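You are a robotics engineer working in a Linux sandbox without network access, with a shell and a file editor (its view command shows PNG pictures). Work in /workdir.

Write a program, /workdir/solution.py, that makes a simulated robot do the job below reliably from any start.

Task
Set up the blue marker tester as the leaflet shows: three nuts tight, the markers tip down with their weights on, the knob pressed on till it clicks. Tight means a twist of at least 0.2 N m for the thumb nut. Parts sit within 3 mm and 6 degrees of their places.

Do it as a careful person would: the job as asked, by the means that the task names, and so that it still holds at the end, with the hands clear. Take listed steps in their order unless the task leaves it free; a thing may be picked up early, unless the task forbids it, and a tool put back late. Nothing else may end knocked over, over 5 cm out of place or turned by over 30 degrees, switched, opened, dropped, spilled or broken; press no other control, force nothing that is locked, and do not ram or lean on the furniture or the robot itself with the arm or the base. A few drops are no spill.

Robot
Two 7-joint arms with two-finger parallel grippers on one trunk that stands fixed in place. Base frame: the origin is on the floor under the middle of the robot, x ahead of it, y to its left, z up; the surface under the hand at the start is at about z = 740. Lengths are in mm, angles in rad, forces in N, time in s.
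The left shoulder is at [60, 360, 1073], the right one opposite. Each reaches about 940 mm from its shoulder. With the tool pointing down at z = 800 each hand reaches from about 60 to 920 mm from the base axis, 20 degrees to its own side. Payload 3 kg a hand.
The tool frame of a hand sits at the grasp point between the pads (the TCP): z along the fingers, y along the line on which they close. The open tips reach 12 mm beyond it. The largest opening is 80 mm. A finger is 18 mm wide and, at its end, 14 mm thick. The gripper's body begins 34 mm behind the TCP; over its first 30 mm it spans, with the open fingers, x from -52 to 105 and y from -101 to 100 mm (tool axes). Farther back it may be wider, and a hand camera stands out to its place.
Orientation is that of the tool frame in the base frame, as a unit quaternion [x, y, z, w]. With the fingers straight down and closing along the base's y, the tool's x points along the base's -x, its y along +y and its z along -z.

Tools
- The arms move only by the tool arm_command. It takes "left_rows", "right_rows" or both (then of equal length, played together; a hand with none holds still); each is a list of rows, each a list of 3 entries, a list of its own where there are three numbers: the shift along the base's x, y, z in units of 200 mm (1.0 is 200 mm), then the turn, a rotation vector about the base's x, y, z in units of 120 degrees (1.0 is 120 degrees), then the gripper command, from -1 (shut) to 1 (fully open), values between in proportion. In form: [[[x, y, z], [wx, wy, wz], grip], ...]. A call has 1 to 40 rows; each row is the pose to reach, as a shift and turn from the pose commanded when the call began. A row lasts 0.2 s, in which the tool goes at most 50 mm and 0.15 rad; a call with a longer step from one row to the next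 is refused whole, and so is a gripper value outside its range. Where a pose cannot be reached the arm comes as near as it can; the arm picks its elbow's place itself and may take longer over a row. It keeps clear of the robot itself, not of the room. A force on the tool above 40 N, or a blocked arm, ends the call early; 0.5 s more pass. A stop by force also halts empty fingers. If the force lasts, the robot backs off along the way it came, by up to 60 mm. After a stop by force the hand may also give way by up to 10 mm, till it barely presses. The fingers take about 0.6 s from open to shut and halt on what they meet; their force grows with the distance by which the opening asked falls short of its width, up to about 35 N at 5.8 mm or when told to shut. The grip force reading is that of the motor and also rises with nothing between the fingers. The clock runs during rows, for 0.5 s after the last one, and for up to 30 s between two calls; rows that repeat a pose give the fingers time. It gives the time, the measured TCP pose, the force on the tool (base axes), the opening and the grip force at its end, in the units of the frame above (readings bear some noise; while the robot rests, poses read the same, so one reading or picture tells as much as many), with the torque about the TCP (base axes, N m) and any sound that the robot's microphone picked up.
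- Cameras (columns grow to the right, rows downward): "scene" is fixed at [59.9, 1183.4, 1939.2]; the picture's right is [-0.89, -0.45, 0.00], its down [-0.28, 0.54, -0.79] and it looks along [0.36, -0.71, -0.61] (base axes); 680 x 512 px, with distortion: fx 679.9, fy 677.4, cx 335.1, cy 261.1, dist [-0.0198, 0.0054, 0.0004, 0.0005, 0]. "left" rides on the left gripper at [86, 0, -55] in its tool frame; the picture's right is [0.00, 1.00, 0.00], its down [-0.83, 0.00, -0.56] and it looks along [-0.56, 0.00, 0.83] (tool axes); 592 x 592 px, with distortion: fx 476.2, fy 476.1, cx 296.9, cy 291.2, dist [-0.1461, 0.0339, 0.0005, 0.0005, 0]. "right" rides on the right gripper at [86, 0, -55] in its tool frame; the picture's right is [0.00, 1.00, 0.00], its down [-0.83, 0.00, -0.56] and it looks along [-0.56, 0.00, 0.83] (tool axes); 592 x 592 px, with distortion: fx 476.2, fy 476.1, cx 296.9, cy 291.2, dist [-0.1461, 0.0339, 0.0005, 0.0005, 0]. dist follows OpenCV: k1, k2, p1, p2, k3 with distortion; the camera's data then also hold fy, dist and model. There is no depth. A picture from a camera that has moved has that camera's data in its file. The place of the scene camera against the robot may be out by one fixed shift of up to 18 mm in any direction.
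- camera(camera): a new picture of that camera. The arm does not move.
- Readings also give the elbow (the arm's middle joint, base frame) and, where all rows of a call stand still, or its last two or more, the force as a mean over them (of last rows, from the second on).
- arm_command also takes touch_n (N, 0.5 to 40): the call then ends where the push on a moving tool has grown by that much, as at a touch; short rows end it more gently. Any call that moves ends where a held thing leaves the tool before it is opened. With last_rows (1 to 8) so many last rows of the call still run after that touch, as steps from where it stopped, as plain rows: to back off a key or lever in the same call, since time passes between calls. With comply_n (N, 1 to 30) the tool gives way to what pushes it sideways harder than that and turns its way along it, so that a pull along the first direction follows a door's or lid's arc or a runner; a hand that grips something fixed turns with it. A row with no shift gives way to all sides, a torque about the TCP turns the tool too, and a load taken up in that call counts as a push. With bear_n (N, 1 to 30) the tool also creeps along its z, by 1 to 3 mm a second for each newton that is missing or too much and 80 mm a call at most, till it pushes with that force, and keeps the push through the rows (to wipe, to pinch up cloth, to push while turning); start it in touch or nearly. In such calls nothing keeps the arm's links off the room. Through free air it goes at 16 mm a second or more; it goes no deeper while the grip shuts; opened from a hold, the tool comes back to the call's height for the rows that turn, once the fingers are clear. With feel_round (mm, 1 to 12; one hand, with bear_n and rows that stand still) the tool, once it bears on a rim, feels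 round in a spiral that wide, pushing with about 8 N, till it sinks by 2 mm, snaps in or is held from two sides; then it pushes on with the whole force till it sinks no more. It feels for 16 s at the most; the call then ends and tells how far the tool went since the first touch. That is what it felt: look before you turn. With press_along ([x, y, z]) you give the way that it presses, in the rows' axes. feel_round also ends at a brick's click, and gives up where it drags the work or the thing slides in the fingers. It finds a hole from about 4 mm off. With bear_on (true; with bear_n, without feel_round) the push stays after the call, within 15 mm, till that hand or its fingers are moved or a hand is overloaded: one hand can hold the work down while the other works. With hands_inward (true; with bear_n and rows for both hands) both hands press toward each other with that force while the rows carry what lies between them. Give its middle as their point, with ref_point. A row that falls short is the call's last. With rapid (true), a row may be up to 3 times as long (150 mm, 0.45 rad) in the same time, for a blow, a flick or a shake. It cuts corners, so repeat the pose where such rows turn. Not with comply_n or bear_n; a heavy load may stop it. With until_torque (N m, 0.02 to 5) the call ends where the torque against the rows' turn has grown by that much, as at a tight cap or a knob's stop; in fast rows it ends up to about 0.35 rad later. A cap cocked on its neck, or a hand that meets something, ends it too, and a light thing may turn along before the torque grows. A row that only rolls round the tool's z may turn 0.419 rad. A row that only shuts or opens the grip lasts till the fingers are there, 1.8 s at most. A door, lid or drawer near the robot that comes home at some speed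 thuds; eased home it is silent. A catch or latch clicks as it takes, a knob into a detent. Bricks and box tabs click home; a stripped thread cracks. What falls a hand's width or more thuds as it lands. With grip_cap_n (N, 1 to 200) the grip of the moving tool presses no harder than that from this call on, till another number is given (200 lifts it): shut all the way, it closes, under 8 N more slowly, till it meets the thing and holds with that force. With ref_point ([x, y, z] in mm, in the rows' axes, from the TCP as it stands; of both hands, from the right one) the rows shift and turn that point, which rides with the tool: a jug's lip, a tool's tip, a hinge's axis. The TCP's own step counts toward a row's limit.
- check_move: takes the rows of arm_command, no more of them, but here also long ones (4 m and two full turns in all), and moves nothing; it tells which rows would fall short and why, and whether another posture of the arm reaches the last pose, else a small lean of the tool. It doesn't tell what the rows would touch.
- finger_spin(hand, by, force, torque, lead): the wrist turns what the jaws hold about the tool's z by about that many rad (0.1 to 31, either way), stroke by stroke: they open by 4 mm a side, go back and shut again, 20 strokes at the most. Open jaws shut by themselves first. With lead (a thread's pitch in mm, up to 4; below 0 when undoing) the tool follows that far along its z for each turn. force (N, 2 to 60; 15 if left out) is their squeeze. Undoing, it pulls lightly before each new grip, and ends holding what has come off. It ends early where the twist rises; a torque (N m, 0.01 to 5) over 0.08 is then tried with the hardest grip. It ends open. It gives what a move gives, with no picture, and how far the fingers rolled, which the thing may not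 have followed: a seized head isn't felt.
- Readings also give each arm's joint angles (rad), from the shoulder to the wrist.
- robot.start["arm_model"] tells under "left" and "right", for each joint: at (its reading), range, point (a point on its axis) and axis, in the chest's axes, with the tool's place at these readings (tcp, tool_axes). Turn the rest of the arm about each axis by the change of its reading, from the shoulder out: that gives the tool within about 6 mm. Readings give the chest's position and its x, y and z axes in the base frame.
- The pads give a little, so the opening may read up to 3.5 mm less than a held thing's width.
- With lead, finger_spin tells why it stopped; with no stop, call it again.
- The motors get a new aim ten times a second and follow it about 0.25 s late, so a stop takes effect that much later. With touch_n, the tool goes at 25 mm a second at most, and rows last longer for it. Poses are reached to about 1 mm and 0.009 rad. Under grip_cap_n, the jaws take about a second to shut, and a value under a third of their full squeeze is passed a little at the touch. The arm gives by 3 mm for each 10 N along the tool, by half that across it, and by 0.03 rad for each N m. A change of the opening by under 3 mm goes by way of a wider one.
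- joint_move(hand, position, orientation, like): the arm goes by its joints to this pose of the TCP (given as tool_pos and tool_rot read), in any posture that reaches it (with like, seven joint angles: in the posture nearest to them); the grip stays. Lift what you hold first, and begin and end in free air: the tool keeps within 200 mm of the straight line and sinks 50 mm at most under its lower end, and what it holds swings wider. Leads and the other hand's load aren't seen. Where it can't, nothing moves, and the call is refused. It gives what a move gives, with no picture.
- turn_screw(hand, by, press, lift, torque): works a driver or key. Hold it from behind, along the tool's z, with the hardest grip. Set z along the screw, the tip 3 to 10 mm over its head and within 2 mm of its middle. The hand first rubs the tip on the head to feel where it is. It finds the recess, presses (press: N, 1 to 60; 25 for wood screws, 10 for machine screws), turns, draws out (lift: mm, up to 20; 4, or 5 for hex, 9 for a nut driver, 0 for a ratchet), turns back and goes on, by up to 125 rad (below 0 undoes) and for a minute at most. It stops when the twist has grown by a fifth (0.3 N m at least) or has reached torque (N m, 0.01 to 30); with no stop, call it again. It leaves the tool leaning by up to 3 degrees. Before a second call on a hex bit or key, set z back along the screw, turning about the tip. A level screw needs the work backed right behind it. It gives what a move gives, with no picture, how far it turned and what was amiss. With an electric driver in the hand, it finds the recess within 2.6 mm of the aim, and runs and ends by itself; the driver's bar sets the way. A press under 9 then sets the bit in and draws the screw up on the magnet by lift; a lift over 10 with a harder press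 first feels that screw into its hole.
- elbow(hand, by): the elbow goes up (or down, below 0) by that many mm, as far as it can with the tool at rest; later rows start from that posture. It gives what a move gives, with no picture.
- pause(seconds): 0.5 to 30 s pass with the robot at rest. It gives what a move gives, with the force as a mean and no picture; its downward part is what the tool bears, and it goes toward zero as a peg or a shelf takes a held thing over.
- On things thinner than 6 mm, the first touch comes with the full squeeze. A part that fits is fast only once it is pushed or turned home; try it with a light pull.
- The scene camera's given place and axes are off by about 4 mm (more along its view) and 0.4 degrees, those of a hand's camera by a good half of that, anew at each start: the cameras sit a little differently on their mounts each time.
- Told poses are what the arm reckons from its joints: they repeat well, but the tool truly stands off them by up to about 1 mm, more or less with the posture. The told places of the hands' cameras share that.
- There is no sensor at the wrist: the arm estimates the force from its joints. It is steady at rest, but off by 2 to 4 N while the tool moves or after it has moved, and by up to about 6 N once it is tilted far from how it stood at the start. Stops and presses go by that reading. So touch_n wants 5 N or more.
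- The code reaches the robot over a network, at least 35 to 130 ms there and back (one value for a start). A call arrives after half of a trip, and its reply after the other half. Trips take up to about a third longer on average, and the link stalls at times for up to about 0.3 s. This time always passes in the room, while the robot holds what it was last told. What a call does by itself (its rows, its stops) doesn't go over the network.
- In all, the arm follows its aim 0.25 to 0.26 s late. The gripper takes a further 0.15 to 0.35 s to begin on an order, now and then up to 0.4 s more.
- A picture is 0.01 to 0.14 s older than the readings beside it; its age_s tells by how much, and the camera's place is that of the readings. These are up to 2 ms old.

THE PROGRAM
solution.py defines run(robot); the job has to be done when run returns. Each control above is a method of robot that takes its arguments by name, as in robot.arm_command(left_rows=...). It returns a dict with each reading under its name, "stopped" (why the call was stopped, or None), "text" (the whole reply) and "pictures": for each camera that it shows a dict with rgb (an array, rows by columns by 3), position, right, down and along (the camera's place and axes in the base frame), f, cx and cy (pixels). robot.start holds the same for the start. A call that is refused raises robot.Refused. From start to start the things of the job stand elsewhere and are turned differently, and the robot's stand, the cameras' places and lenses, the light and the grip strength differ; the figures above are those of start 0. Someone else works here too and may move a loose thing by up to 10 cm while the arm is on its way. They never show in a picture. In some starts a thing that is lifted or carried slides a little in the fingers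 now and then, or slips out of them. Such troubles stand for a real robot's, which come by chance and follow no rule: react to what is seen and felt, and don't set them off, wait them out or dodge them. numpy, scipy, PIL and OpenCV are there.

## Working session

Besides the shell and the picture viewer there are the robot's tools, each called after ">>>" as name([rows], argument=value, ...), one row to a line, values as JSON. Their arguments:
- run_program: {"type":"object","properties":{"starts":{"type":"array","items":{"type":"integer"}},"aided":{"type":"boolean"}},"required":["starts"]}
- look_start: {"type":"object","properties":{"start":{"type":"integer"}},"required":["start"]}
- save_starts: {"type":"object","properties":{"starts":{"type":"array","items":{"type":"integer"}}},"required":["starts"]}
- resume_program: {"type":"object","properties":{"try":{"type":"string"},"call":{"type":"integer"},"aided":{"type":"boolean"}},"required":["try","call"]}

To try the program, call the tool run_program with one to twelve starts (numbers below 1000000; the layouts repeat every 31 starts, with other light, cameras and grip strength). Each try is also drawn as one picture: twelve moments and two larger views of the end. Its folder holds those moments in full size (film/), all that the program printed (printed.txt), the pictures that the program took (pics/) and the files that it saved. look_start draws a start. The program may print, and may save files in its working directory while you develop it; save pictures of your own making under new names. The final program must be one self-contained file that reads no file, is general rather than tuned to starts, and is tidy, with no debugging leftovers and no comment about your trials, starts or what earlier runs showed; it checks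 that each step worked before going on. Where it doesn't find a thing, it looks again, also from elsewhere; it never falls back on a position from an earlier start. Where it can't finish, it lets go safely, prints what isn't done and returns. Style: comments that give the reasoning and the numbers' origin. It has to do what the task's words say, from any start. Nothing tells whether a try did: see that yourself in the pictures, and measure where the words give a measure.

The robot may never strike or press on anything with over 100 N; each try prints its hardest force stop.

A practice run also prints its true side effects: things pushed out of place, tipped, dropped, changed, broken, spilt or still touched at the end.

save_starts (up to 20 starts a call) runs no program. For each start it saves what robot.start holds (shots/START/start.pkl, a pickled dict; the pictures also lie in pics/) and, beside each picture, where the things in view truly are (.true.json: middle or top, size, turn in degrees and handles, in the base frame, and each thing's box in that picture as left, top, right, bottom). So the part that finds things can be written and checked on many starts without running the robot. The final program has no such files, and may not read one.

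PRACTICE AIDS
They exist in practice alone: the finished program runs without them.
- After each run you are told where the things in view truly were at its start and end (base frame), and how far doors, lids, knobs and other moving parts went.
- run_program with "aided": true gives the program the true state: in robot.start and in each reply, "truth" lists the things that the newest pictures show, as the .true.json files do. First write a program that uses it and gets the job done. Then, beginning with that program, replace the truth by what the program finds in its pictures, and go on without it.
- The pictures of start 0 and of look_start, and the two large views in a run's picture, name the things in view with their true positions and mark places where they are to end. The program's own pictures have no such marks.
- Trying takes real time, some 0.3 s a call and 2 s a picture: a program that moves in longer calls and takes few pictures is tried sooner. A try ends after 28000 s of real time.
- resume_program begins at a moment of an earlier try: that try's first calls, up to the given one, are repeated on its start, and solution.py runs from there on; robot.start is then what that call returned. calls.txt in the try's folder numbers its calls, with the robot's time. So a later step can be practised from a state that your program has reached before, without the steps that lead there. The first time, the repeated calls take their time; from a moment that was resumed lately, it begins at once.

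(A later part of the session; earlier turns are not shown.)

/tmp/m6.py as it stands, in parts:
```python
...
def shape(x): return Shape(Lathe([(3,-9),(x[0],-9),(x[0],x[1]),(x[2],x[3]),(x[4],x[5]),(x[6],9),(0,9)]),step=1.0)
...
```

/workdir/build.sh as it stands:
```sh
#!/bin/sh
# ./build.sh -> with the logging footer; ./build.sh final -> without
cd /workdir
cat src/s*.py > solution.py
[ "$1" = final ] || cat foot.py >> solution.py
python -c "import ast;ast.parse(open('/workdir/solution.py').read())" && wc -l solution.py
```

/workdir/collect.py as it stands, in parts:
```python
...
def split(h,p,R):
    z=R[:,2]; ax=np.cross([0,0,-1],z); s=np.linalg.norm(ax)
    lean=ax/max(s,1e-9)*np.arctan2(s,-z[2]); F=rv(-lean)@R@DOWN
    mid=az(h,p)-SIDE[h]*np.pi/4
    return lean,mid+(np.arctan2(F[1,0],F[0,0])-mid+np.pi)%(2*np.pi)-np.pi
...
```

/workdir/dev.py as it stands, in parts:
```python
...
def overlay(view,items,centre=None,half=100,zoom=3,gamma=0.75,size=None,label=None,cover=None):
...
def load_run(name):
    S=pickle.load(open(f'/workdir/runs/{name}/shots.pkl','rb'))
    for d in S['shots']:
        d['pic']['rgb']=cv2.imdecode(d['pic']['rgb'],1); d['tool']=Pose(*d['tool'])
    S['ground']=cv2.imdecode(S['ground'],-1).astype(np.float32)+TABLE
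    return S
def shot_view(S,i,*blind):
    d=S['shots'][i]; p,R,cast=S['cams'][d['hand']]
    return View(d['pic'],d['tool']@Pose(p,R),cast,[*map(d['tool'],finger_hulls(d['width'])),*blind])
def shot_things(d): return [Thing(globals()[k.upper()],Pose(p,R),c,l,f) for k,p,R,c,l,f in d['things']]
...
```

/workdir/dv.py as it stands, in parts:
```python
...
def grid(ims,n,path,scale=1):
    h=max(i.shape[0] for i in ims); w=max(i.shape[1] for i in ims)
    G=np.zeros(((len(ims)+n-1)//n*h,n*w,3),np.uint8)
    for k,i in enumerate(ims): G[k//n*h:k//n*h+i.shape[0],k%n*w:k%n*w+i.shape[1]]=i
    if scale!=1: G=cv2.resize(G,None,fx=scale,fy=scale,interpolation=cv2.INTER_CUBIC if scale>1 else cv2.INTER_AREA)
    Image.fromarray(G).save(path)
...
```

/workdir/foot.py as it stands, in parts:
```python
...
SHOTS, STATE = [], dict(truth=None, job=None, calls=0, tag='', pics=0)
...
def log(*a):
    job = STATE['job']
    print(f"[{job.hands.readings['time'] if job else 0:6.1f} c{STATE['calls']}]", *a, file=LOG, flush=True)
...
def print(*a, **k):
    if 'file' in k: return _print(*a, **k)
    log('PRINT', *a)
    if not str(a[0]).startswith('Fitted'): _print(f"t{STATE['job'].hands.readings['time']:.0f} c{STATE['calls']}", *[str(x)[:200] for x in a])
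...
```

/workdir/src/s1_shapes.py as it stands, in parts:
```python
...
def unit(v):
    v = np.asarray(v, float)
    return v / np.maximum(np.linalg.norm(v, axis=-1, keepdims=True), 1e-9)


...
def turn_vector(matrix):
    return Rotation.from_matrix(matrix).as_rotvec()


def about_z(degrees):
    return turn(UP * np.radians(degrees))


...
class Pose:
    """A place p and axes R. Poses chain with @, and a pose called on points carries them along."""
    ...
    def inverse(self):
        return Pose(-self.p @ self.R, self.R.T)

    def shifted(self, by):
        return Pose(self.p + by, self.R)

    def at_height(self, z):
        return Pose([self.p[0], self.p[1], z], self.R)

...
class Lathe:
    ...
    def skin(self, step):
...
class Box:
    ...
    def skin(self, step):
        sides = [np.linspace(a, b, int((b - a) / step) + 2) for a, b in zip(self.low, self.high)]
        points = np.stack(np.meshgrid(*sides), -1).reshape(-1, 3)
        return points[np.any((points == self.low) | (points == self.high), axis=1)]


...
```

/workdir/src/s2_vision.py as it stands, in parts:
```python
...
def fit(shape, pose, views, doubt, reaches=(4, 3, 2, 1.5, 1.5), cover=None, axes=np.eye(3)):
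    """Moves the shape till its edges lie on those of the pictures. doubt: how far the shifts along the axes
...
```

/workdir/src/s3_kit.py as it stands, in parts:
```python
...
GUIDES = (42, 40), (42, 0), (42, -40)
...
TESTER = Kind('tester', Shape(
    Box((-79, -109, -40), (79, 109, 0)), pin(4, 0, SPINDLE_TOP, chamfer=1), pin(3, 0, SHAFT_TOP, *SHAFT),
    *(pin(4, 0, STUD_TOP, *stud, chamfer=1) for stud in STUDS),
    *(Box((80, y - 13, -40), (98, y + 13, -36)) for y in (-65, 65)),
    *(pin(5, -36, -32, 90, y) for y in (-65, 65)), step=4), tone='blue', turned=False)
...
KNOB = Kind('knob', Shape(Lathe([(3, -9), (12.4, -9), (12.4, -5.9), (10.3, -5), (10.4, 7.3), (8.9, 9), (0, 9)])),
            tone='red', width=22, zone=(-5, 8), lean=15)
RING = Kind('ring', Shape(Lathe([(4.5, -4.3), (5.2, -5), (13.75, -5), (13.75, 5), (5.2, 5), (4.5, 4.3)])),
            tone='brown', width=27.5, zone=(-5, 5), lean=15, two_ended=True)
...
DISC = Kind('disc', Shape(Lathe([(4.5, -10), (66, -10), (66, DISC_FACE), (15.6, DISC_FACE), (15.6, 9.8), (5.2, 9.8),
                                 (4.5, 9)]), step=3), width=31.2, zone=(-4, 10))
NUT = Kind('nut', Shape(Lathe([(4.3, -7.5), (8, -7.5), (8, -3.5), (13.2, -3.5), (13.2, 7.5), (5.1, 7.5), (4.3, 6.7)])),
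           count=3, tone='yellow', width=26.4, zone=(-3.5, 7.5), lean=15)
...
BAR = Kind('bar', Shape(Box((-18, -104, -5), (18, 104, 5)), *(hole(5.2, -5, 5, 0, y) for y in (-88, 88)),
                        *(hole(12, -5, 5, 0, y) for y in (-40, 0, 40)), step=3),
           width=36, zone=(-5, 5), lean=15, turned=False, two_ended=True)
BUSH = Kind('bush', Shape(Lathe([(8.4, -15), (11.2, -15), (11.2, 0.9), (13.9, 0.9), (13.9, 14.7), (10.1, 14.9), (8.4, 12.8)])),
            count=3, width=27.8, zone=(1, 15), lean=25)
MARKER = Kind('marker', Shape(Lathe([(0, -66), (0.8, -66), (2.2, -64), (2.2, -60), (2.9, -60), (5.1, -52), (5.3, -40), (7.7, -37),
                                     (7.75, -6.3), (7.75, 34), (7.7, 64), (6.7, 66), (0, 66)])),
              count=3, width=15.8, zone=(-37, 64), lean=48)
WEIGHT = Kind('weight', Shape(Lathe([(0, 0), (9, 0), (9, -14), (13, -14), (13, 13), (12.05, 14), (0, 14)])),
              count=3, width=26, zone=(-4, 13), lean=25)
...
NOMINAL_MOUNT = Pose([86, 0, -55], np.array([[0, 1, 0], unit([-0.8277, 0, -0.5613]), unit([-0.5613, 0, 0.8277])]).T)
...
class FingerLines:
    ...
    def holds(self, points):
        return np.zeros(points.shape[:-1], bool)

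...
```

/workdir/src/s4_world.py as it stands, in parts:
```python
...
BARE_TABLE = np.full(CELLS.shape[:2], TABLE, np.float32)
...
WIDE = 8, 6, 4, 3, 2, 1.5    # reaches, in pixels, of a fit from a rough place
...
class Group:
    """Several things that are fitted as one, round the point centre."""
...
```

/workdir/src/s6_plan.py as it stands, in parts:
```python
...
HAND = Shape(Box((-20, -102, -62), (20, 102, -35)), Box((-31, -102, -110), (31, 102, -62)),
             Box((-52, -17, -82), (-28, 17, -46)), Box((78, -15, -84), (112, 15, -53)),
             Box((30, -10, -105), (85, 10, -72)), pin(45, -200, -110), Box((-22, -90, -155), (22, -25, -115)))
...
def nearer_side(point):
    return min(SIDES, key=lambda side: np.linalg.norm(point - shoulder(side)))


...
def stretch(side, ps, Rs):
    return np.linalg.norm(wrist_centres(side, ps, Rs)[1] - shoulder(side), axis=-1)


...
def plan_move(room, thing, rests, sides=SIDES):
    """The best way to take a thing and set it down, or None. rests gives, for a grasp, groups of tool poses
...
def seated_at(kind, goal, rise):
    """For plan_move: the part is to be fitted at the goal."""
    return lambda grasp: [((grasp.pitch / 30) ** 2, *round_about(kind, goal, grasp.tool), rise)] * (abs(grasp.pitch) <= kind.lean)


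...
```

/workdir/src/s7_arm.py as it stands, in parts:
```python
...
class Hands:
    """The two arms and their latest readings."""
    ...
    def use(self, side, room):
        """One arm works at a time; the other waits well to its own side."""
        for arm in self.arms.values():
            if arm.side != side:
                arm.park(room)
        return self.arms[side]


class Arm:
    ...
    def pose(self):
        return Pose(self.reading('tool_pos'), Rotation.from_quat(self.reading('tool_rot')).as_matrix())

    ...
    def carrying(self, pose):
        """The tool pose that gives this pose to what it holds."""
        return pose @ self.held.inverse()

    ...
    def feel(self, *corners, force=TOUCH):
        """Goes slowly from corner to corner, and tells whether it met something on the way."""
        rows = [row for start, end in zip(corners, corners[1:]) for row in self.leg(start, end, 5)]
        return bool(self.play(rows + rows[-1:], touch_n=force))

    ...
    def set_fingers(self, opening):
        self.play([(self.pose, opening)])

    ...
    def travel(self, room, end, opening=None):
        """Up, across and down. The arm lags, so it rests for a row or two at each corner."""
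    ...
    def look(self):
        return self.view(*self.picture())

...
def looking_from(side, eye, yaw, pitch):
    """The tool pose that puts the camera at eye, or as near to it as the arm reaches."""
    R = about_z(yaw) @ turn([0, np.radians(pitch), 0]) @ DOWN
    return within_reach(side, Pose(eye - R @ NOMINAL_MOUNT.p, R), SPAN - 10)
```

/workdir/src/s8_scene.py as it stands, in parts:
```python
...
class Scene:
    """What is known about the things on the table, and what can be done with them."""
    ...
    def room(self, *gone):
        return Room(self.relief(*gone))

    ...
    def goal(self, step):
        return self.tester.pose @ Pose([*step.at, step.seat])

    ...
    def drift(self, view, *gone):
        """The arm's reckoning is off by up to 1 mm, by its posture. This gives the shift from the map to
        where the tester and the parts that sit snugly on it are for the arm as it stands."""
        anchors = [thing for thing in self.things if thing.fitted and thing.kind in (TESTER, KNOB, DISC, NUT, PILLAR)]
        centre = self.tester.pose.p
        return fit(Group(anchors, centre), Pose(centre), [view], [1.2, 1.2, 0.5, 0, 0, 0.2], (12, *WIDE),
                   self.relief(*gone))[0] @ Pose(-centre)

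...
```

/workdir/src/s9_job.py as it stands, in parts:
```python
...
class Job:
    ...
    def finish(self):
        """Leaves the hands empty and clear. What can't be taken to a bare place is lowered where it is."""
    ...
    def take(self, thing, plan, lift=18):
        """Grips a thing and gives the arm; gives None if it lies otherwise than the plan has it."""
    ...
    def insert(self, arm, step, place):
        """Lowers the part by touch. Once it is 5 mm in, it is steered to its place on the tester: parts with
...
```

```bash
cd /workdir; export OMP_NUM_THREADS=1; grep  "SEAT" runs/028_start3/log.txt | cut -c1-200; grep -A1 "VIEW\|skip\|fell short" runs/028_start3/log.txt | cut -c1-100 | grep -v '^--' | paste - - ; cat > /tmp/v1.py <<'E'
import sys,re; sys.path.insert(0,'/workdir')
from dev import *
run=sys.argv[1]
S=load_run(run); L=open(f'/workdir/runs/{run}/log.txt').read().split('\n')
js=[int(re.search(r'#(\d+)',L[k+1]).group(1)) for k,l in enumerate(L) if 'VIEW' in l]
ims=[]
for j in js:
    d=S['shots'][j]; v=shot_view(S,j); th=shot_things(d)
    ims.append(overlay(v,[],th[0].pose([42,0,85]),half=190,size=400))
grid(ims,5,'/tmp/a.png')
E
python /tmp/v1.py 028_start3
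```

```text
[ 462.6 c11] SEAT bar halt [0.13, 0.02, 2.3] turn [-0.1, -0.25, 0.01]
[ 463.6 c12] SEAT bar nudge (-1.8, 0) False [-0.55, 0.32, 3.1] turn [-0.1, 0.07, 0.01]
[ 465.0 c13] SEAT bar down [-0.89, 0.3, -0.1] turn [-0.18, -0.17, 0.01]
[ 761.6 c115] SEAT bush halt [0.02, -0.57, 3.38] turn [-0.31, -0.08, -0.0]
[ 762.5 c116] SEAT bush nudge (0, 0) False [-0.3, 0.41, 2.49] turn [0.22, 0.15, -0.1]
[ 764.1 c117] SEAT bush down [0.16, 0.08, 0.19] turn [0.16, 0.05, 0.0]
[ 874.0 c170] SEAT bush halt [-0.45, -0.32, 2.37] turn [-0.06, -0.03, -0.0]
[ 875.0 c171] SEAT bush nudge (0, 0) False [0.16, -0.1, 3.07] turn [-0.03, 0.12, -0.0]
[ 876.5 c172] SEAT bush down [0.35, 0.08, -0.23] turn [-0.06, -0.03, -0.0]
[ 963.8 c215] SEAT bush halt [0.23, -0.18, 2.59] turn [-0.07, -0.25, 0.1]
[ 964.8 c216] SEAT bush nudge (0, 0) False [-0.22, 0.46, 2.79] turn [0.2, 0.43, -0.41]
[ 966.4 c217] SEAT bush down [0.23, -0.58, 0.19] turn [-0.07, -0.25, 0.1]
[ 996.0 c233] SEAT marker halt [-0.63, -0.05, 2.83] turn [-0.13, 0.16, 0.07]
[ 997.0 c234] SEAT marker nudge (-1.7, 0) False [-1.04, -0.34, 2.63] turn [-0.18, 0.06, 0.07]
[ 998.4 c235] SEAT marker down [-0.76, 0.68, -0.26] turn [0.38, -0.09, -0.01]
[1025.4 c250] SEAT marker halt [-1.14, 0.71, 2.69] turn [0.18, 0.44, -0.03]
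[1026.4 c251] SEAT marker nudge (-1.7, 0) False [-0.61, -0.28, 2.89] turn [-0.18, -0.42, -0.04]
[1027.8 c252] SEAT marker down [-0.97, -0.05, -0.01] turn [0.15, -0.07, 0.0]
[1054.4 c267] SEAT marker halt [0.62, -0.85, 3.29] turn [-0.26, -0.43, 0.01]
[1055.4 c268] SEAT marker nudge (-1.7, 0) False [-0.66, -0.32, 2.59] turn [-0.06, -0.03, -0.02]
[1056.8 c269] SEAT marker down [-0.39, -0.42, -0.01] turn [-0.11, -0.38, 0.02]
[1101.3 c295] SEAT weight halt [0.56, -0.04, 2.97] turn [0.03, -0.17, 0.52]
[1102.3 c296] SEAT weight nudge (3.5, 0) False [3.47, -0.04, 2.77] turn [0.03, -0.18, 0.11]
[1103.3 c297] SEAT weight nudge (1.4, 0) False [1.24, -0.02, 3.17] turn [-0.2, 0.2, -0.41]
[1104.6 c298] SEAT weight down [1.77, 0.26, -0.13] turn [0.03, -0.18, 0.11]
[1128.1 c313] SEAT weight halt [0.58, -0.21, 3.44] turn [-0.06, 0.13, 0.0]
[1129.1 c314] SEAT weight nudge (3.5, 0) False [3.38, 0.19, 2.94] turn [-0.06, 0.13, 0.0]
[1130.1 c315] SEAT weight nudge (1.4, 0) False [1.18, 0.19, 2.94] turn [-0.06, 0.13, 0.0]
[1131.4 c316] SEAT weight down [1.18, 1.09, 0.14] turn [-0.06, 0.13, 0.0]
[1162.4 c332] SEAT weight halt [-0.24, 0.24, 2.2] turn [0.44, -0.13, 0.0]
[1163.4 c333] SEAT weight nudge (3.5, 0) False [4.07, 0.64, 3.2] turn [-0.2, 0.16, 0.03]
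[1164.4 c334] SEAT weight nudge (1.4, 0) False [1.37, -0.86, 3.0] turn [-0.2, 0.16, 0.03]
[1165.8 c335] SEAT weight down [1.02, 0.38, 0.21] turn [-0.09, -0.32, -0.0]
[1071.9 c275] VIEW markers 180	[1071.9 c276] picture: #51 (0.0s)
[1074.0 c277] VIEW markers 215	[1074.0 c278] picture: #52 (0.0s)
[1079.7 c279] VIEW markers 35	[1079.7 c280] picture: #53 (0.0s)
[1081.6 c281] VIEW markers 0	[1081.6 c282] picture: #54 (0.0s)
[1083.5 c283] VIEW markers -35	[1083.5 c284] picture: #55 (0.0s)
[1181.2 c341] VIEW weights 180	[1181.2 c342] picture: #65 (0.0s)
[1183.9 c343] VIEW weights 215	[1183.9 c344] picture: #66 (0.0s)
[1190.6 c345] VIEW weights 35	[1190.6 c346] picture: #67 (0.0s)
[1192.5 c347] VIEW weights 0	[1192.5 c348] picture: #68 (0.0s)
[1194.5 c349] VIEW weights -35	[1194.5 c350] picture: #69 (0.0s)
```

View /tmp/a.png

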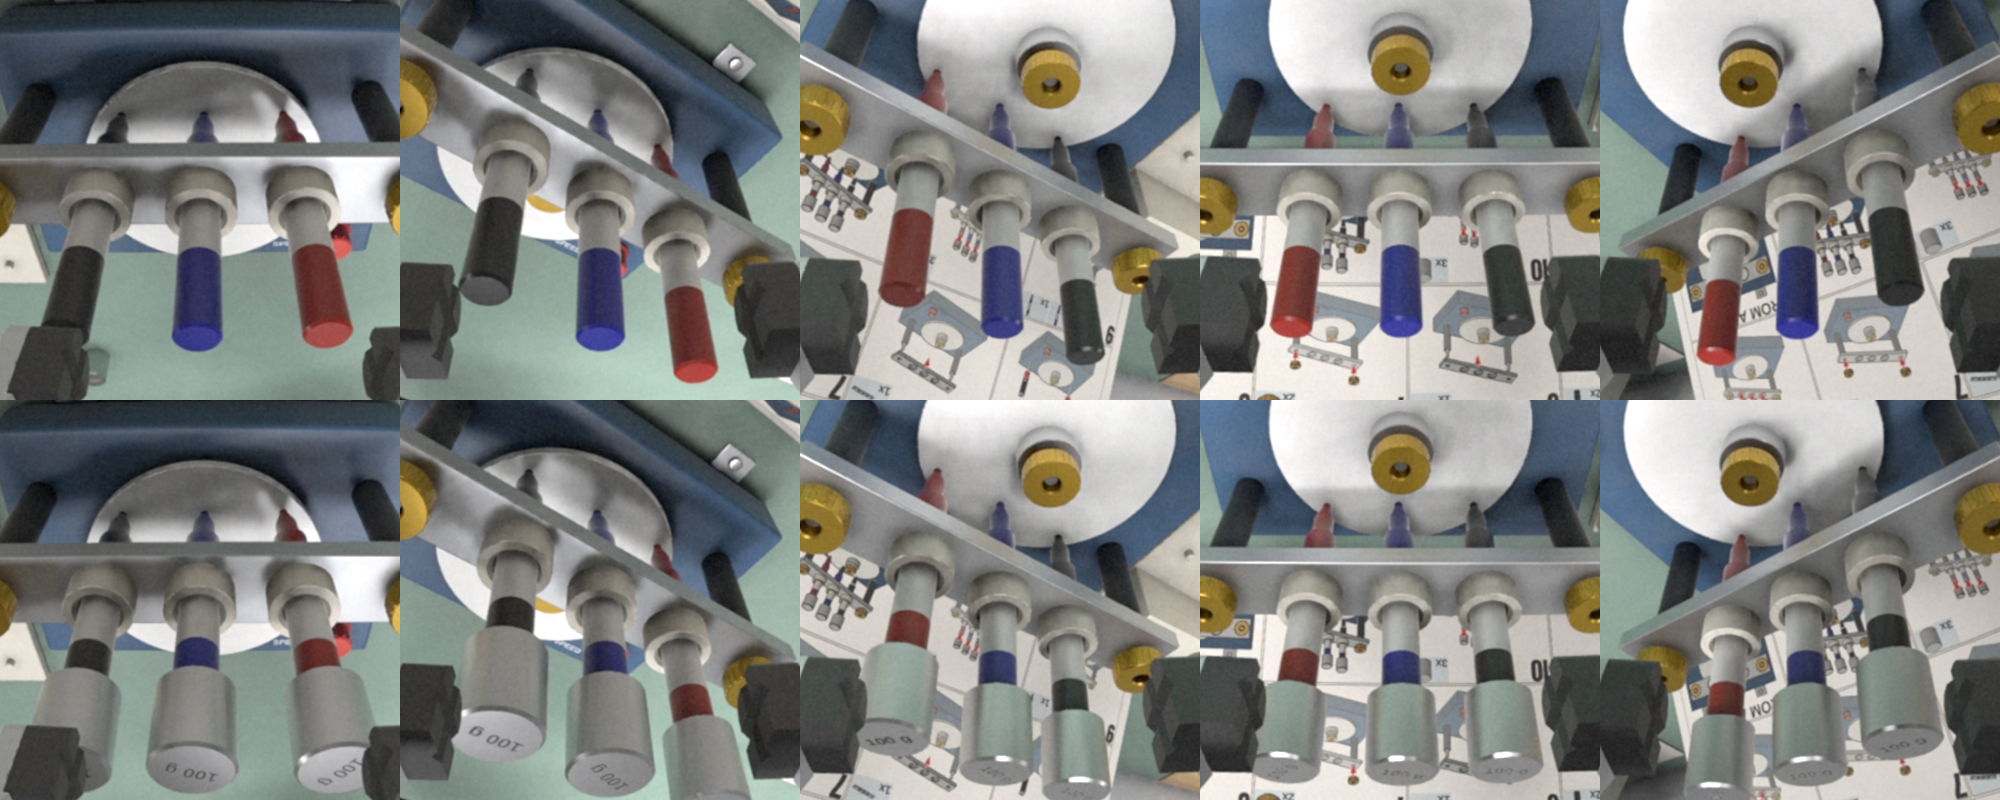

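```bash
cd /workdir; export OMP_NUM_THREADS=1; cat > /tmp/bundle.py <<'E'
import sys,re; sys.path.insert(0,'/workdir')
from dev import *
class Cover:
    def __init__(s,things): s.things=things
    def hides(s,points,eye):
        out=np.zeros(len(points),bool); d=unit(eye-points); R=points[:,None]+d[:,None]*np.r_[1:150:2.5][:,None]
        for t in s.things: out|=t.kind.shape.holds(t.pose.inverse()(R)).any(1)
        return out
def bundle(S,js,show=None):
    d=S['shots'][js[0]]; sc=Scene(); sc.things=[t for t in shot_things(d) if t.fitted]; sc.ground=BARE_TABLE; sc.tester=sc.things[0]; T=sc.tester.pose
    views=[shot_view(S,j) for j in js]
    for v in views: v.camera=sc.drift(v).inverse()@v.camera
    free=[t for t in sc.things if t.kind in (BAR,BUSH,MARKER,WEIGHT)]; snug=[t for t in sc.things if t.kind in (TESTER,KNOB,NUT,DISC)]
    for it in range(3):
        for t in free:
            doubt={BAR:[1.5,1.5,.3,0,0,.7],BUSH:[1.5,1.5,.3,1,1,0],MARKER:[2,2,.5,2,2,0],WEIGHT:[3,3,.5,2,2,0]}[t.kind]
            t.pose,t.score=fit(t.kind.shape,t.pose,views,doubt,(12,*WIDE) if it==0 else (3,2,1.5,1.5),Cover([o for o in sc.things if o is not t and o.kind not in (RING,TESTER,KNOB)]))
        for v in views:
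            g=Group(snug+free*(it>0),T.p); off=fit(g,Pose(T.p),[v],[.5,.5,.5,.2,.2,.2],(3,2,1.5),Cover([t for t in sc.things if t.kind in (BAR,MARKER,WEIGHT,BUSH,DISC)]))[0]@Pose(-T.p); v.camera=off.inverse()@v.camera
    bar=next(t for t in free if t.kind is BAR)
    for g in GUIDES:
        G=T([*g,0]); row=[]
        def near(k): return min((t for t in free if t.kind is k),key=lambda t:np.linalg.norm((t.pose.p-G)[:2]),default=None)
        f=lambda p:'%+.1f %+.1f'%tuple((p-G)[:2])
        c=min((bar.pose([0,y,0]) for y in (-40,0,40)),key=lambda p:np.linalg.norm(p-G)); b=near(BUSH); m=near(MARKER); w=near(WEIGHT)
        print('c',f(c),'| b',f(b.pose([0,0,13])),'T%.1f'%b.pose.tilt,'| t',f(m.pose([0,0,-66])),'| m@bush',f(m.pose([0,0,10])),'| top',f(m.pose([0,0,66])),'z%.1f'%m.pose.p[2],*(['| w',f(w.pose.p),'T%.1f z%.1f'%(w.pose.tilt,w.pose.p[2]),'s%.2f'%w.score] if w else []))
    return views,free
if __name__=='__main__':
    run=sys.argv[1]; S=load_run(run); L=open(f'/workdir/runs/{run}/log.txt').read().split('\n')
    G={}
    for k,l in enumerate(L):
        if 'VIEW' in l: G.setdefault(l.split('VIEW')[1].split()[0],[]).append(int(re.search(r'#(\d+)',L[k+1]).group(1)))
    for tag,js in G.items():
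        print(tag); views,free=bundle(S,js)
    grid([overlay(v,[(t.kind.shape,t.pose) for t in free],free[0].pose([0,0,0]),half=150,size=900) for v in (views[0],views[-2])],2,'/tmp/a.png')
E
time python /tmp/bundle.py 028_start3
```

```text
markers
c -0.2 -0.6 | b -0.8 -0.1 T0.1 | t -1.5 +0.6 | m@bush -1.1 +0.4 | top -0.9 +0.3 z861.8
c -0.2 -0.6 | b -1.0 -0.9 T0.3 | t -1.6 -0.7 | m@bush -1.6 -0.7 | top -1.5 -0.6 z861.9
c -0.1 -0.6 | b -0.6 -0.5 T0.2 | t -1.0 -0.5 | m@bush -0.7 -0.5 | top -0.5 -0.4 z861.8
weights
c -0.2 -0.6 | b +0.4 -1.1 T0.4 | t -1.8 +0.5 | m@bush +0.7 -1.8 | top +2.6 -3.5 z861.9 | w +2.1 -3.5 T2.5 z927.9 s0.67
c -0.1 -0.6 | b +0.5 -0.3 T0.3 | t -1.9 -0.9 | m@bush +1.4 -0.2 | top +3.8 +0.3 z862.0 | w +3.2 +0.1 T2.4 z927.9 s0.66
c -0.1 -0.6 | b +0.3 -0.4 T0.2 | t -1.0 -0.4 | m@bush +1.0 -0.7 | top +2.5 -0.9 z862.0 | w +2.7 -1.2 T1.6 z927.9 s0.67
real	0m14.958s
user	0m14.856s
sys	0m0.108s
```

```bash
cd /workdir; export OMP_NUM_THREADS=1
cat > /tmp/b2.py <<'E'
def round_views(job, tag):
    sc = job.scene; centre = sc.tester.pose([42, 0, 70]); room = sc.room()
    arm = job.hands.use(nearer_side(centre), room)
    for yaw, pitch, back in ((35, -5, 170), (-35, -5, 170), (180, -5, 150)):
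        eye = centre + about_z(yaw) @ [-back, 0, 175]
        pose = looking_from(arm.side, eye, yaw, pitch)
        try: arm.travel(room, pose, 80)
        except Trouble as t: log(t)
        log('VIEW', tag, yaw); arm.look()
P = {}
def seat(arm, home, nudges):
    def tell(tag): log('SEAT', tag, np.round(arm.pose.p - home.p, 2).tolist(), 'turn', np.round(np.degrees(turn_vector(arm.pose.R @ home.R.T)), 2).tolist())
    u = about_z(P['a'])[:2, 0]; C = np.array([-0.15, -0.6]) + 0.5 * u
    ring = [C + P['R'] * about_z(P['a'] + a)[:2, 0] for a in np.arange(-420, 1, 20)]
    tell('halt')
    arm.feel(arm.pose, *(home.shifted([*n, 5]) for n in ring)); tell('ring')
    last = home.shifted([*(ring[-1] - P['back'] * u), 3])
    arm.feel(arm.pose, last, last, last.at_height(home.p[2] - 4)); tell('down')
Arm.seat = seat
def body(job):
    sc = job.scene
    for k, (a, R, back) in enumerate(((90, 3.7, 2.8), (270, 3.7, 2.8), (0, 4.2, 2.8), (180, 4.2, 3.3), (90, 3.2, 2.8), (270, 4.2, 2.8), (90, 4.2, 3.3), (0, 3.7, 3.3))):
        P.update(a=a, R=R, back=back)
        for step in job.steps[-3:]:
            try:
                w = step.thing; w.fitted = False
                for _ in range(3):
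                    plan = plan_move(sc.room(w), w, seated_at(WEIGHT, sc.goal(step), step.depth + 30))
                    if arm := job.take(w, plan):
                        job.insert(arm, step, arm.carrying(plan.target)); break
                w.fitted, w.pose = True, sc.goal(step)
            except Trouble as t:
                print(t); return job.finish()
        round_views(job, f'{k}_a{a}_R{R}_b{back}')
    job.finish()
E
tail -12 runs/028_start3/calls.txt | tr '\n' ';'; python /tmp/exp.py 028_start3 349 /tmp/b2.py
```

```text
527 1184.0 s camera;528 1190.6 s arm_command;529 1190.7 s camera;530 1192.5 s arm_command;531 1192.7 s camera;532 1194.5 s arm_command;533 1194.6 s camera;534 1201.0 s arm_command;535 1201.1 s camera;536 1206.6 s arm_command;537 1206.7 s camera;538 1210.1 s arm_command;2318 solution.py
shot call 350 step 18 held None
```

>>> resume_program(try="028_start3", call=533, aided=true)

```text
start 3: the program ran to its end; ended at 1319 s after 71 calls; force stops 0; side effects: none; picture: runs/029_start3/film.png
truly, at the start (base frame, mm): thrust ring middle [848.0, 254.0, 745.0], turned -127.0 degrees; test disc middle [689.0, -320.0, 750.0], turned -29.0 degrees; pillar middle [725.0, 163.0, 785.0], turned -89.0 degrees; pillar middle [726.0, 117.0, 785.0], turned -89.0 degrees; bridge bar middle [567.0, -105.0, 745.0], turned -88.0 degrees; guide bush middle [754.0, 257.0, 755.0], turned 50.0 degrees; test marker middle [776.0, 117.0, 820.0], turned -89.0 degrees; load weight middle [644.0, 290.0, 754.0], turned -103.0 degrees; guide bush middle [513.0, -123.0, 753.0], turned 98.0 degrees; test marker middle [777.0, 71.0, 820.0], turned -89.0 degrees; load weight middle [429.0, 24.0, 754.0], turned 102.0 degrees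; guide bush middle [634.0, 220.0, 753.0], turned -5.0 degrees; test marker middle [773.0, 164.0, 820.0], turned -89.0 degrees; load weight middle [584.0, 175.0, 764.0], turned 61.0 degrees; thumb nut middle [437.0, 98.0, 747.0], turned 2.0 degrees; thumb nut middle [591.0, -19.0, 752.0], turned 137.0 degrees
truly, at the end (base frame, mm): test disc middle [700.0, -90.0, 800.0], turned 2.0 degrees; pillar middle [742.0, -177.0, 815.0], turned 173.0 degrees; pillar middle [742.0, -2.0, 815.0], turned -22.0 degrees; bridge bar middle [742.0, -90.0, 855.0], turned -90.0 degrees; guide bush middle [742.0, -51.0, 859.0], turned 35.0 degrees; test marker middle [742.0, -52.0, 862.0], turned -60.0 degrees; load weight middle [745.0, -125.0, 927.0], turned 145.0 degrees; guide bush middle [742.0, -90.0, 860.0], turned -128.0 degrees; test marker middle [742.0, -89.0, 861.0], turned -77.0 degrees; load weight middle [745.0, -84.0, 927.0], turned 73.0 degrees; guide bush middle [742.0, -130.0, 860.0], turned -48.0 degrees; test marker middle [743.0, -129.0, 862.0], turned -46.0 degrees; load weight middle [742.0, -53.0, 928.0], turned 90.0 degrees; thumb nut middle [742.0, -2.0, 867.0], turned -39.0 degrees; thumb nut middle [700.0, -90.0, 817.0], turned 146.0 degrees; thumb nut middle [742.0, -178.0, 867.0], turned -62.0 degrees
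t1316 c70 the weight is not where it was
```

```bash
cd /workdir; export OMP_NUM_THREADS=1; grep -v "picture\|refit\|before\|drift" runs/029_start3/log.txt | cut -c1-190 | sed -n '1,24p'; grep "SEAT\|examine" runs/029_start3/log.txt | cut -c1-200;  python /tmp/bundle.py 029_start3
```

```text
[1194.6 c0] TAKE weight [742.1 -50.3 928. ] T0.0 right price 2.0 pitch 0 at [0.  0.  4.8] open 40 pick [742.1 -50.3 932.8] lean 0 yaw 60 place [742.1 -50.3 932.8] lean 0 yaw 60
      . 1198.5 c1 r n14  p[739.8, -53.8, 993.2] F[-1.5, -1.5, 0.1] T[0.22, -0.33, -0.06] w40.4 g0 e1200  
[1198.5 c2] examine: weight was [742.1 -50.3 928. ] T0.0 seen [744.3 -52.2 926.9] T1.7 err [ 0.3  0.8 -0.1] trueT3 (0.1s)
      . 1200.9 c3 r n7  p[744.9, -53.0, 959.6] F[-1.3, -0.6, 0.3] T[0.02, -0.32, 0.05] w40.4 g0 e1183  
      . 1202.3 c4 r n4  p[744.8, -52.6, 959.8] F[-1.9, -1.4, 1.7] T[0.26, -0.26, 0.0] w40.4 g0 e1183  
      . 1204.5 c5 r n8 {'touch_n': 8} p[744.7, -51.8, 931.2] F[-1.0, -1.5, 1.2] T[0.31, -0.17, 0.02] w40.4 g0 e1174  
      . 1205.6 c6 r n1  p[744.7, -51.7, 931.3] F[-0.8, -1.6, 1.5] T[0.35, -0.13, 0.02] w25.2 g36 e1174  
      . 1207.0 c7 r n4  p[745.6, -51.7, 949.7] F[-1.0, 0.5, 0.4] T[-0.07, -0.25, -0.11] w25.2 g35 e1179  
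      . 1209.0 c8 r n7  p[741.8, -50.5, 964.9] F[-1.2, -1.3, -0.8] T[0.33, -0.21, 0.03] w25.2 g35 e1188  
[1209.0 c9] look_past_load: held [ 1.1 -0.   3.8] load [741.3 -51.4 961. ] T0.3 err [0.3 0.6 0. ] trueT1 (0.1s)
[1209.0 c9] sight: goal [742.2 -49.8 928.1] mouth [743.8 -52.6 928.1] (0.1s)
      . 1210.5 c10 r n3  p[744.3, -51.0, 949.4] F[-2.0, -1.3, -0.3] T[0.07, -0.16, 0.01] w25.2 g35 e1181  
      . 1212.0 c11 r n5 {'touch_n': 8} p[742.7, -49.0, 935.0] F[-1.6, -1.5, 1.0] T[0.23, -0.26, 0.11] w25.2 g35 e1176  
[1212.0 c11] SEAT halt [0.01, -0.13, 3.04] turn [-0.12, -0.22, 0.0]
      . 1217.3 c12 r n23 {'touch_n': 8} p[743.3, -45.4, 937.1] F[-1.7, -1.2, -0.5] T[0.02, -0.24, 0.09] w25.2 g35 e1175  
[1217.3 c12] SEAT ring [0.61, 3.47, 5.14] turn [0.2, 0.36, 0.16]
      . 1218.9 c13 r n5 {'touch_n': 8} p[742.4, -48.5, 931.4] F[-0.5, -0.4, 6.5] T[0.16, -0.05, -0.05] w25.2 g35 e1175  
[1218.9 c13] SEAT down [-0.29, 0.37, -0.56] turn [-0.17, -0.38, 0.06]
[1218.9 c13] short: False [-0.3  0.4 -0.6] (0.0s)
[1218.9 c13] short: False [-0.3  0.4 -0.6] (0.0s)
      . 1220.8 c14 r n1  p[742.5, -48.6, 931.5] F[-1.4, -1.5, 1.6] T[0.23, -0.17, 0.01] w36.2 g0 e1175  
      . 1222.2 c15 r n4  p[742.1, -48.0, 947.7] F[-1.4, 0.9, 0.5] T[-0.03, -0.21, 0.05] w36.2 g0 e1181  
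[1222.2 c15] TAKE weight [742.  -90.3 928. ] T0.0 right price 2.0 pitch 0 at [0.  0.  4.8] open 40 pick [742.  -90.3 932.8] lean 0 yaw 60 place [742.  -90.3 932.8] lean 0 yaw 60
      . 1224.9 c16 r n9  p[739.4, -94.3, 992.8] F[-1.9, -1.5, 1.5] T[0.15, -0.44, 0.2] w40.2 g0 e1211  
[1198.5 c2] examine: weight was [742.1 -50.3 928. ] T0.0 seen [744.3 -52.2 926.9] T1.7 err [ 0.3  0.8 -0.1] trueT3 (0.1s)
[1212.0 c11] SEAT halt [0.01, -0.13, 3.04] turn [-0.12, -0.22, 0.0]
[1217.3 c12] SEAT ring [0.61, 3.47, 5.14] turn [0.2, 0.36, 0.16]
[1218.9 c13] SEAT down [-0.29, 0.37, -0.56] turn [-0.17, -0.38, 0.06]
[1224.9 c17] examine: weight was [742.  -90.3 928. ] T0.0 seen [744.6 -91.  929.5] T0.7 err [-0.4 -1.   1.5] trueT3 (0.1s)
[1238.2 c26] SEAT halt [-0.37, 0.32, 3.1] turn [-0.22, 0.09, -0.0]
[1243.4 c27] SEAT ring [0.23, 3.02, 5.2] turn [0.47, -0.17, -0.16]
[1245.2 c28] SEAT down [-0.07, 1.12, 1.7] turn [-0.2, -0.16, -0.16]
[1250.1 c32] examine: weight was [ 741.9 -130.3  928. ] T0.0 seen [ 744.9 -131.3  928.4] T1.2 err [-0.1 -0.3  0.4] trueT2 (0.1s)
[1263.2 c41] SEAT halt [-0.49, 0.78, 2.87] turn [0.09, -0.12, 0.0]
[1268.4 c42] SEAT ring [0.21, 3.68, 5.47] turn [-0.1, 0.43, 0.0]
[1270.2 c43] SEAT down [0.71, 0.88, 0.37] turn [0.09, -0.12, 0.0]
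[1289.4 c53] examine: weight was [742.1 -50.3 928. ] T0.0 seen [743.5 -49.9 929.7] T1.9 err [-0.5 -0.9  1.7] trueT2 (0.1s)
[1302.4 c62] SEAT halt [0.32, 0.45, 2.81] turn [-0.08, 0.05, 0.0]
[1307.8 c63] SEAT ring [-0.98, -4.85, 5.21] turn [-0.08, 0.05, 0.0]
[1309.5 c64] SEAT down [1.52, -1.65, 1.01] turn [0.16, -0.6, 0.0]
[1315.9 c70] examine: weight was [742.  -90.3 928. ] T0.0 seen None (0.2s)
0_a90_R3.7_b2.8
c -0.2 -0.5 | b -0.2 -0.1 T0.3 | t -1.6 -1.1 | m@bush +0.5 +0.4 | top +2.1 +1.5 z862.0 | w +1.9 +1.3 T1.8 z928.0 s0.59
c -0.2 -0.5 | b +0.2 +0.9 T2.4 | t -1.8 -4.1 | m@bush +0.6 +1.6 | top +2.4 +5.8 z862.0 | w +0.4 +4.0 T1.5 z928.5 s0.18
c -0.2 -0.5 | b +0.6 +0.7 T2.9 | t -1.4 -3.4 | m@bush +0.9 +1.5 | top +2.5 +5.1 z862.0 | w +2.6 +4.6 T3.9 z927.9 s0.70
```

```bash
cd /workdir; export OMP_NUM_THREADS=1; cat > /tmp/b3.py <<'E'
P = {}
def watch(tag, arm=None, home=None):
    log('WATCH', tag, home and np.round(arm.pose.p - home.p, 2).tolist()); STATE['job'].hands.arms['left'].look()
def seat(arm, home, nudges):
    watch('halt', arm, home)
    for n in P['path']:
        if n == 'ring':
            arm.feel(arm.pose, *(home.shifted([*(np.array([-0.15, -0.1]) + 3.7 * about_z(90 + a)[:2, 0]), 5]) for a in np.arange(-420, 1, 20)))
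        else:
            last = home.shifted([0, n, 4]); arm.feel(arm.pose, last)
        watch(n, arm, home)
    arm.feel(arm.pose, last, last.at_height(home.p[2] - 4)); watch('down', arm, home)
    thing, arm.thing = arm.thing, None
    arm.set_fingers(37); watch('open', arm, home)
    arm.hands.robot.pause(seconds=10); watch('later', arm, home)
Arm.seat = seat
def body(job):
    sc = job.scene; left = job.hands.arms['left']; step = job.steps[-2]
    job.hands.use('left', sc.room())
    left.travel(sc.room(), looking_from('left', sc.tester.pose([42, 0, 70]) + [-215, 75, 110], -15, -28), 80)
    Hands.use = lambda s, side, room: s.arms[side]
    watch('start')
    for path in ((2, 3, 4, 2.2), (-1, -2.5, -3.5, -4.5, -2.7), ('ring', 0.8), (-4, -1), (3.2, 0)):
        P.update(path=path)
        try:
            w = step.thing; w.fitted = False
            plan = plan_move(sc.room(w), w, seated_at(WEIGHT, sc.goal(step), step.depth + 30), ['right'])
            for _ in range(3):
                if arm := job.take(w, plan): break
            watch('lifted'); job.insert(arm, step, arm.carrying(plan.target))
            w.fitted, w.pose = True, sc.goal(step).shifted([1.5, 2.5 * np.sign(path[-2] if path[-2] != 'ring' else 1), 0]); watch('off')
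        except Trouble as t:
            print(t); break
    job.finish()
E
python /tmp/exp.py 028_start3 349 /tmp/b3.py; python - <<'E'
import sys; sys.path.insert(0,'/workdir')
from dev import *
p=looking_from('left', np.array([742,-90,850.])+[-215,75,110], -15, -28); print(p.p,p.axis,(p@NOMINAL_MOUNT).p,(p@NOMINAL_MOUNT).axis, p(HAND.skin(12)).max(0), p(HAND.skin(12)).min(0),stretch('left',p.p,p.R))
E
```

```text
2318 solution.py
shot call 350 step 18 held None
[625.29 -41.34 951.81] [ 0.45 -0.12 -0.88] [527. -15. 960.] [ 0.85 -0.23 -0.47] [ 653.18   77.64 1149.53] [ 487.79 -140.18  946.03] 524.287572287247
```

```bash
cd /workdir; export OMP_NUM_THREADS=1; sed -i 's/\[-215, 75, 110\], -15, -28)/[-270, 20, 100], -4, -33)/' /tmp/b3.py; python /tmp/exp.py 028_start3 349 /tmp/b3.py
```

```text
2318 solution.py
shot call 350 step 18 held None
```

>>> resume_program(try="028_start3", call=533, aided=true)

```text
start 3: the program ran to its end; ended at 1406 s after 147 calls; force stops 0; side effects: none; picture: runs/030_start3/film.png
truly, at the start (base frame, mm): thrust ring middle [848.0, 254.0, 745.0], turned -127.0 degrees; test disc middle [689.0, -320.0, 750.0], turned -29.0 degrees; pillar middle [725.0, 163.0, 785.0], turned -89.0 degrees; pillar middle [726.0, 117.0, 785.0], turned -89.0 degrees; bridge bar middle [567.0, -105.0, 745.0], turned -88.0 degrees; guide bush middle [754.0, 257.0, 755.0], turned 50.0 degrees; test marker middle [776.0, 117.0, 820.0], turned -89.0 degrees; load weight middle [644.0, 290.0, 754.0], turned -103.0 degrees; guide bush middle [513.0, -123.0, 753.0], turned 98.0 degrees; test marker middle [777.0, 71.0, 820.0], turned -89.0 degrees; load weight middle [429.0, 24.0, 754.0], turned 102.0 degrees; guide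 bush middle [634.0, 220.0, 753.0], turned -5.0 degrees; test marker middle [773.0, 164.0, 820.0], turned -89.0 degrees; load weight middle [584.0, 175.0, 764.0], turned 61.0 degrees; thumb nut middle [437.0, 98.0, 747.0], turned 2.0 degrees; thumb nut middle [591.0, -19.0, 752.0], turned 137.0 degrees
truly, at the end (base frame, mm): test disc middle [700.0, -90.0, 800.0], turned 3.0 degrees; pillar middle [742.0, -177.0, 815.0], turned 173.0 degrees; pillar middle [742.0, -2.0, 815.0], turned -22.0 degrees; bridge bar middle [742.0, -90.0, 855.0], turned -90.0 degrees; guide bush middle [742.0, -51.0, 859.0], turned 48.0 degrees; test marker middle [742.0, -51.0, 862.0], turned -45.0 degrees; load weight middle [745.0, -131.0, 928.0], turned 145.0 degrees; guide bush middle [742.0, -90.0, 859.0], turned -130.0 degrees; test marker middle [742.0, -89.0, 862.0], turned -84.0 degrees; load weight middle [742.0, -88.0, 928.0], turned 12.0 degrees; guide bush middle [742.0, -130.0, 859.0], turned -42.0 degrees; test marker middle [743.0, -130.0, 862.0], turned -38.0 degrees; load weight middle [744.0, -54.0, 927.0], turned 90.0 degrees; thumb nut middle [742.0, -2.0, 867.0], turned -39.0 degrees; thumb nut middle [700.0, -90.0, 817.0], turned 146.0 degrees; thumb nut middle [742.0, -178.0, 867.0], turned -62.0 degrees
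```

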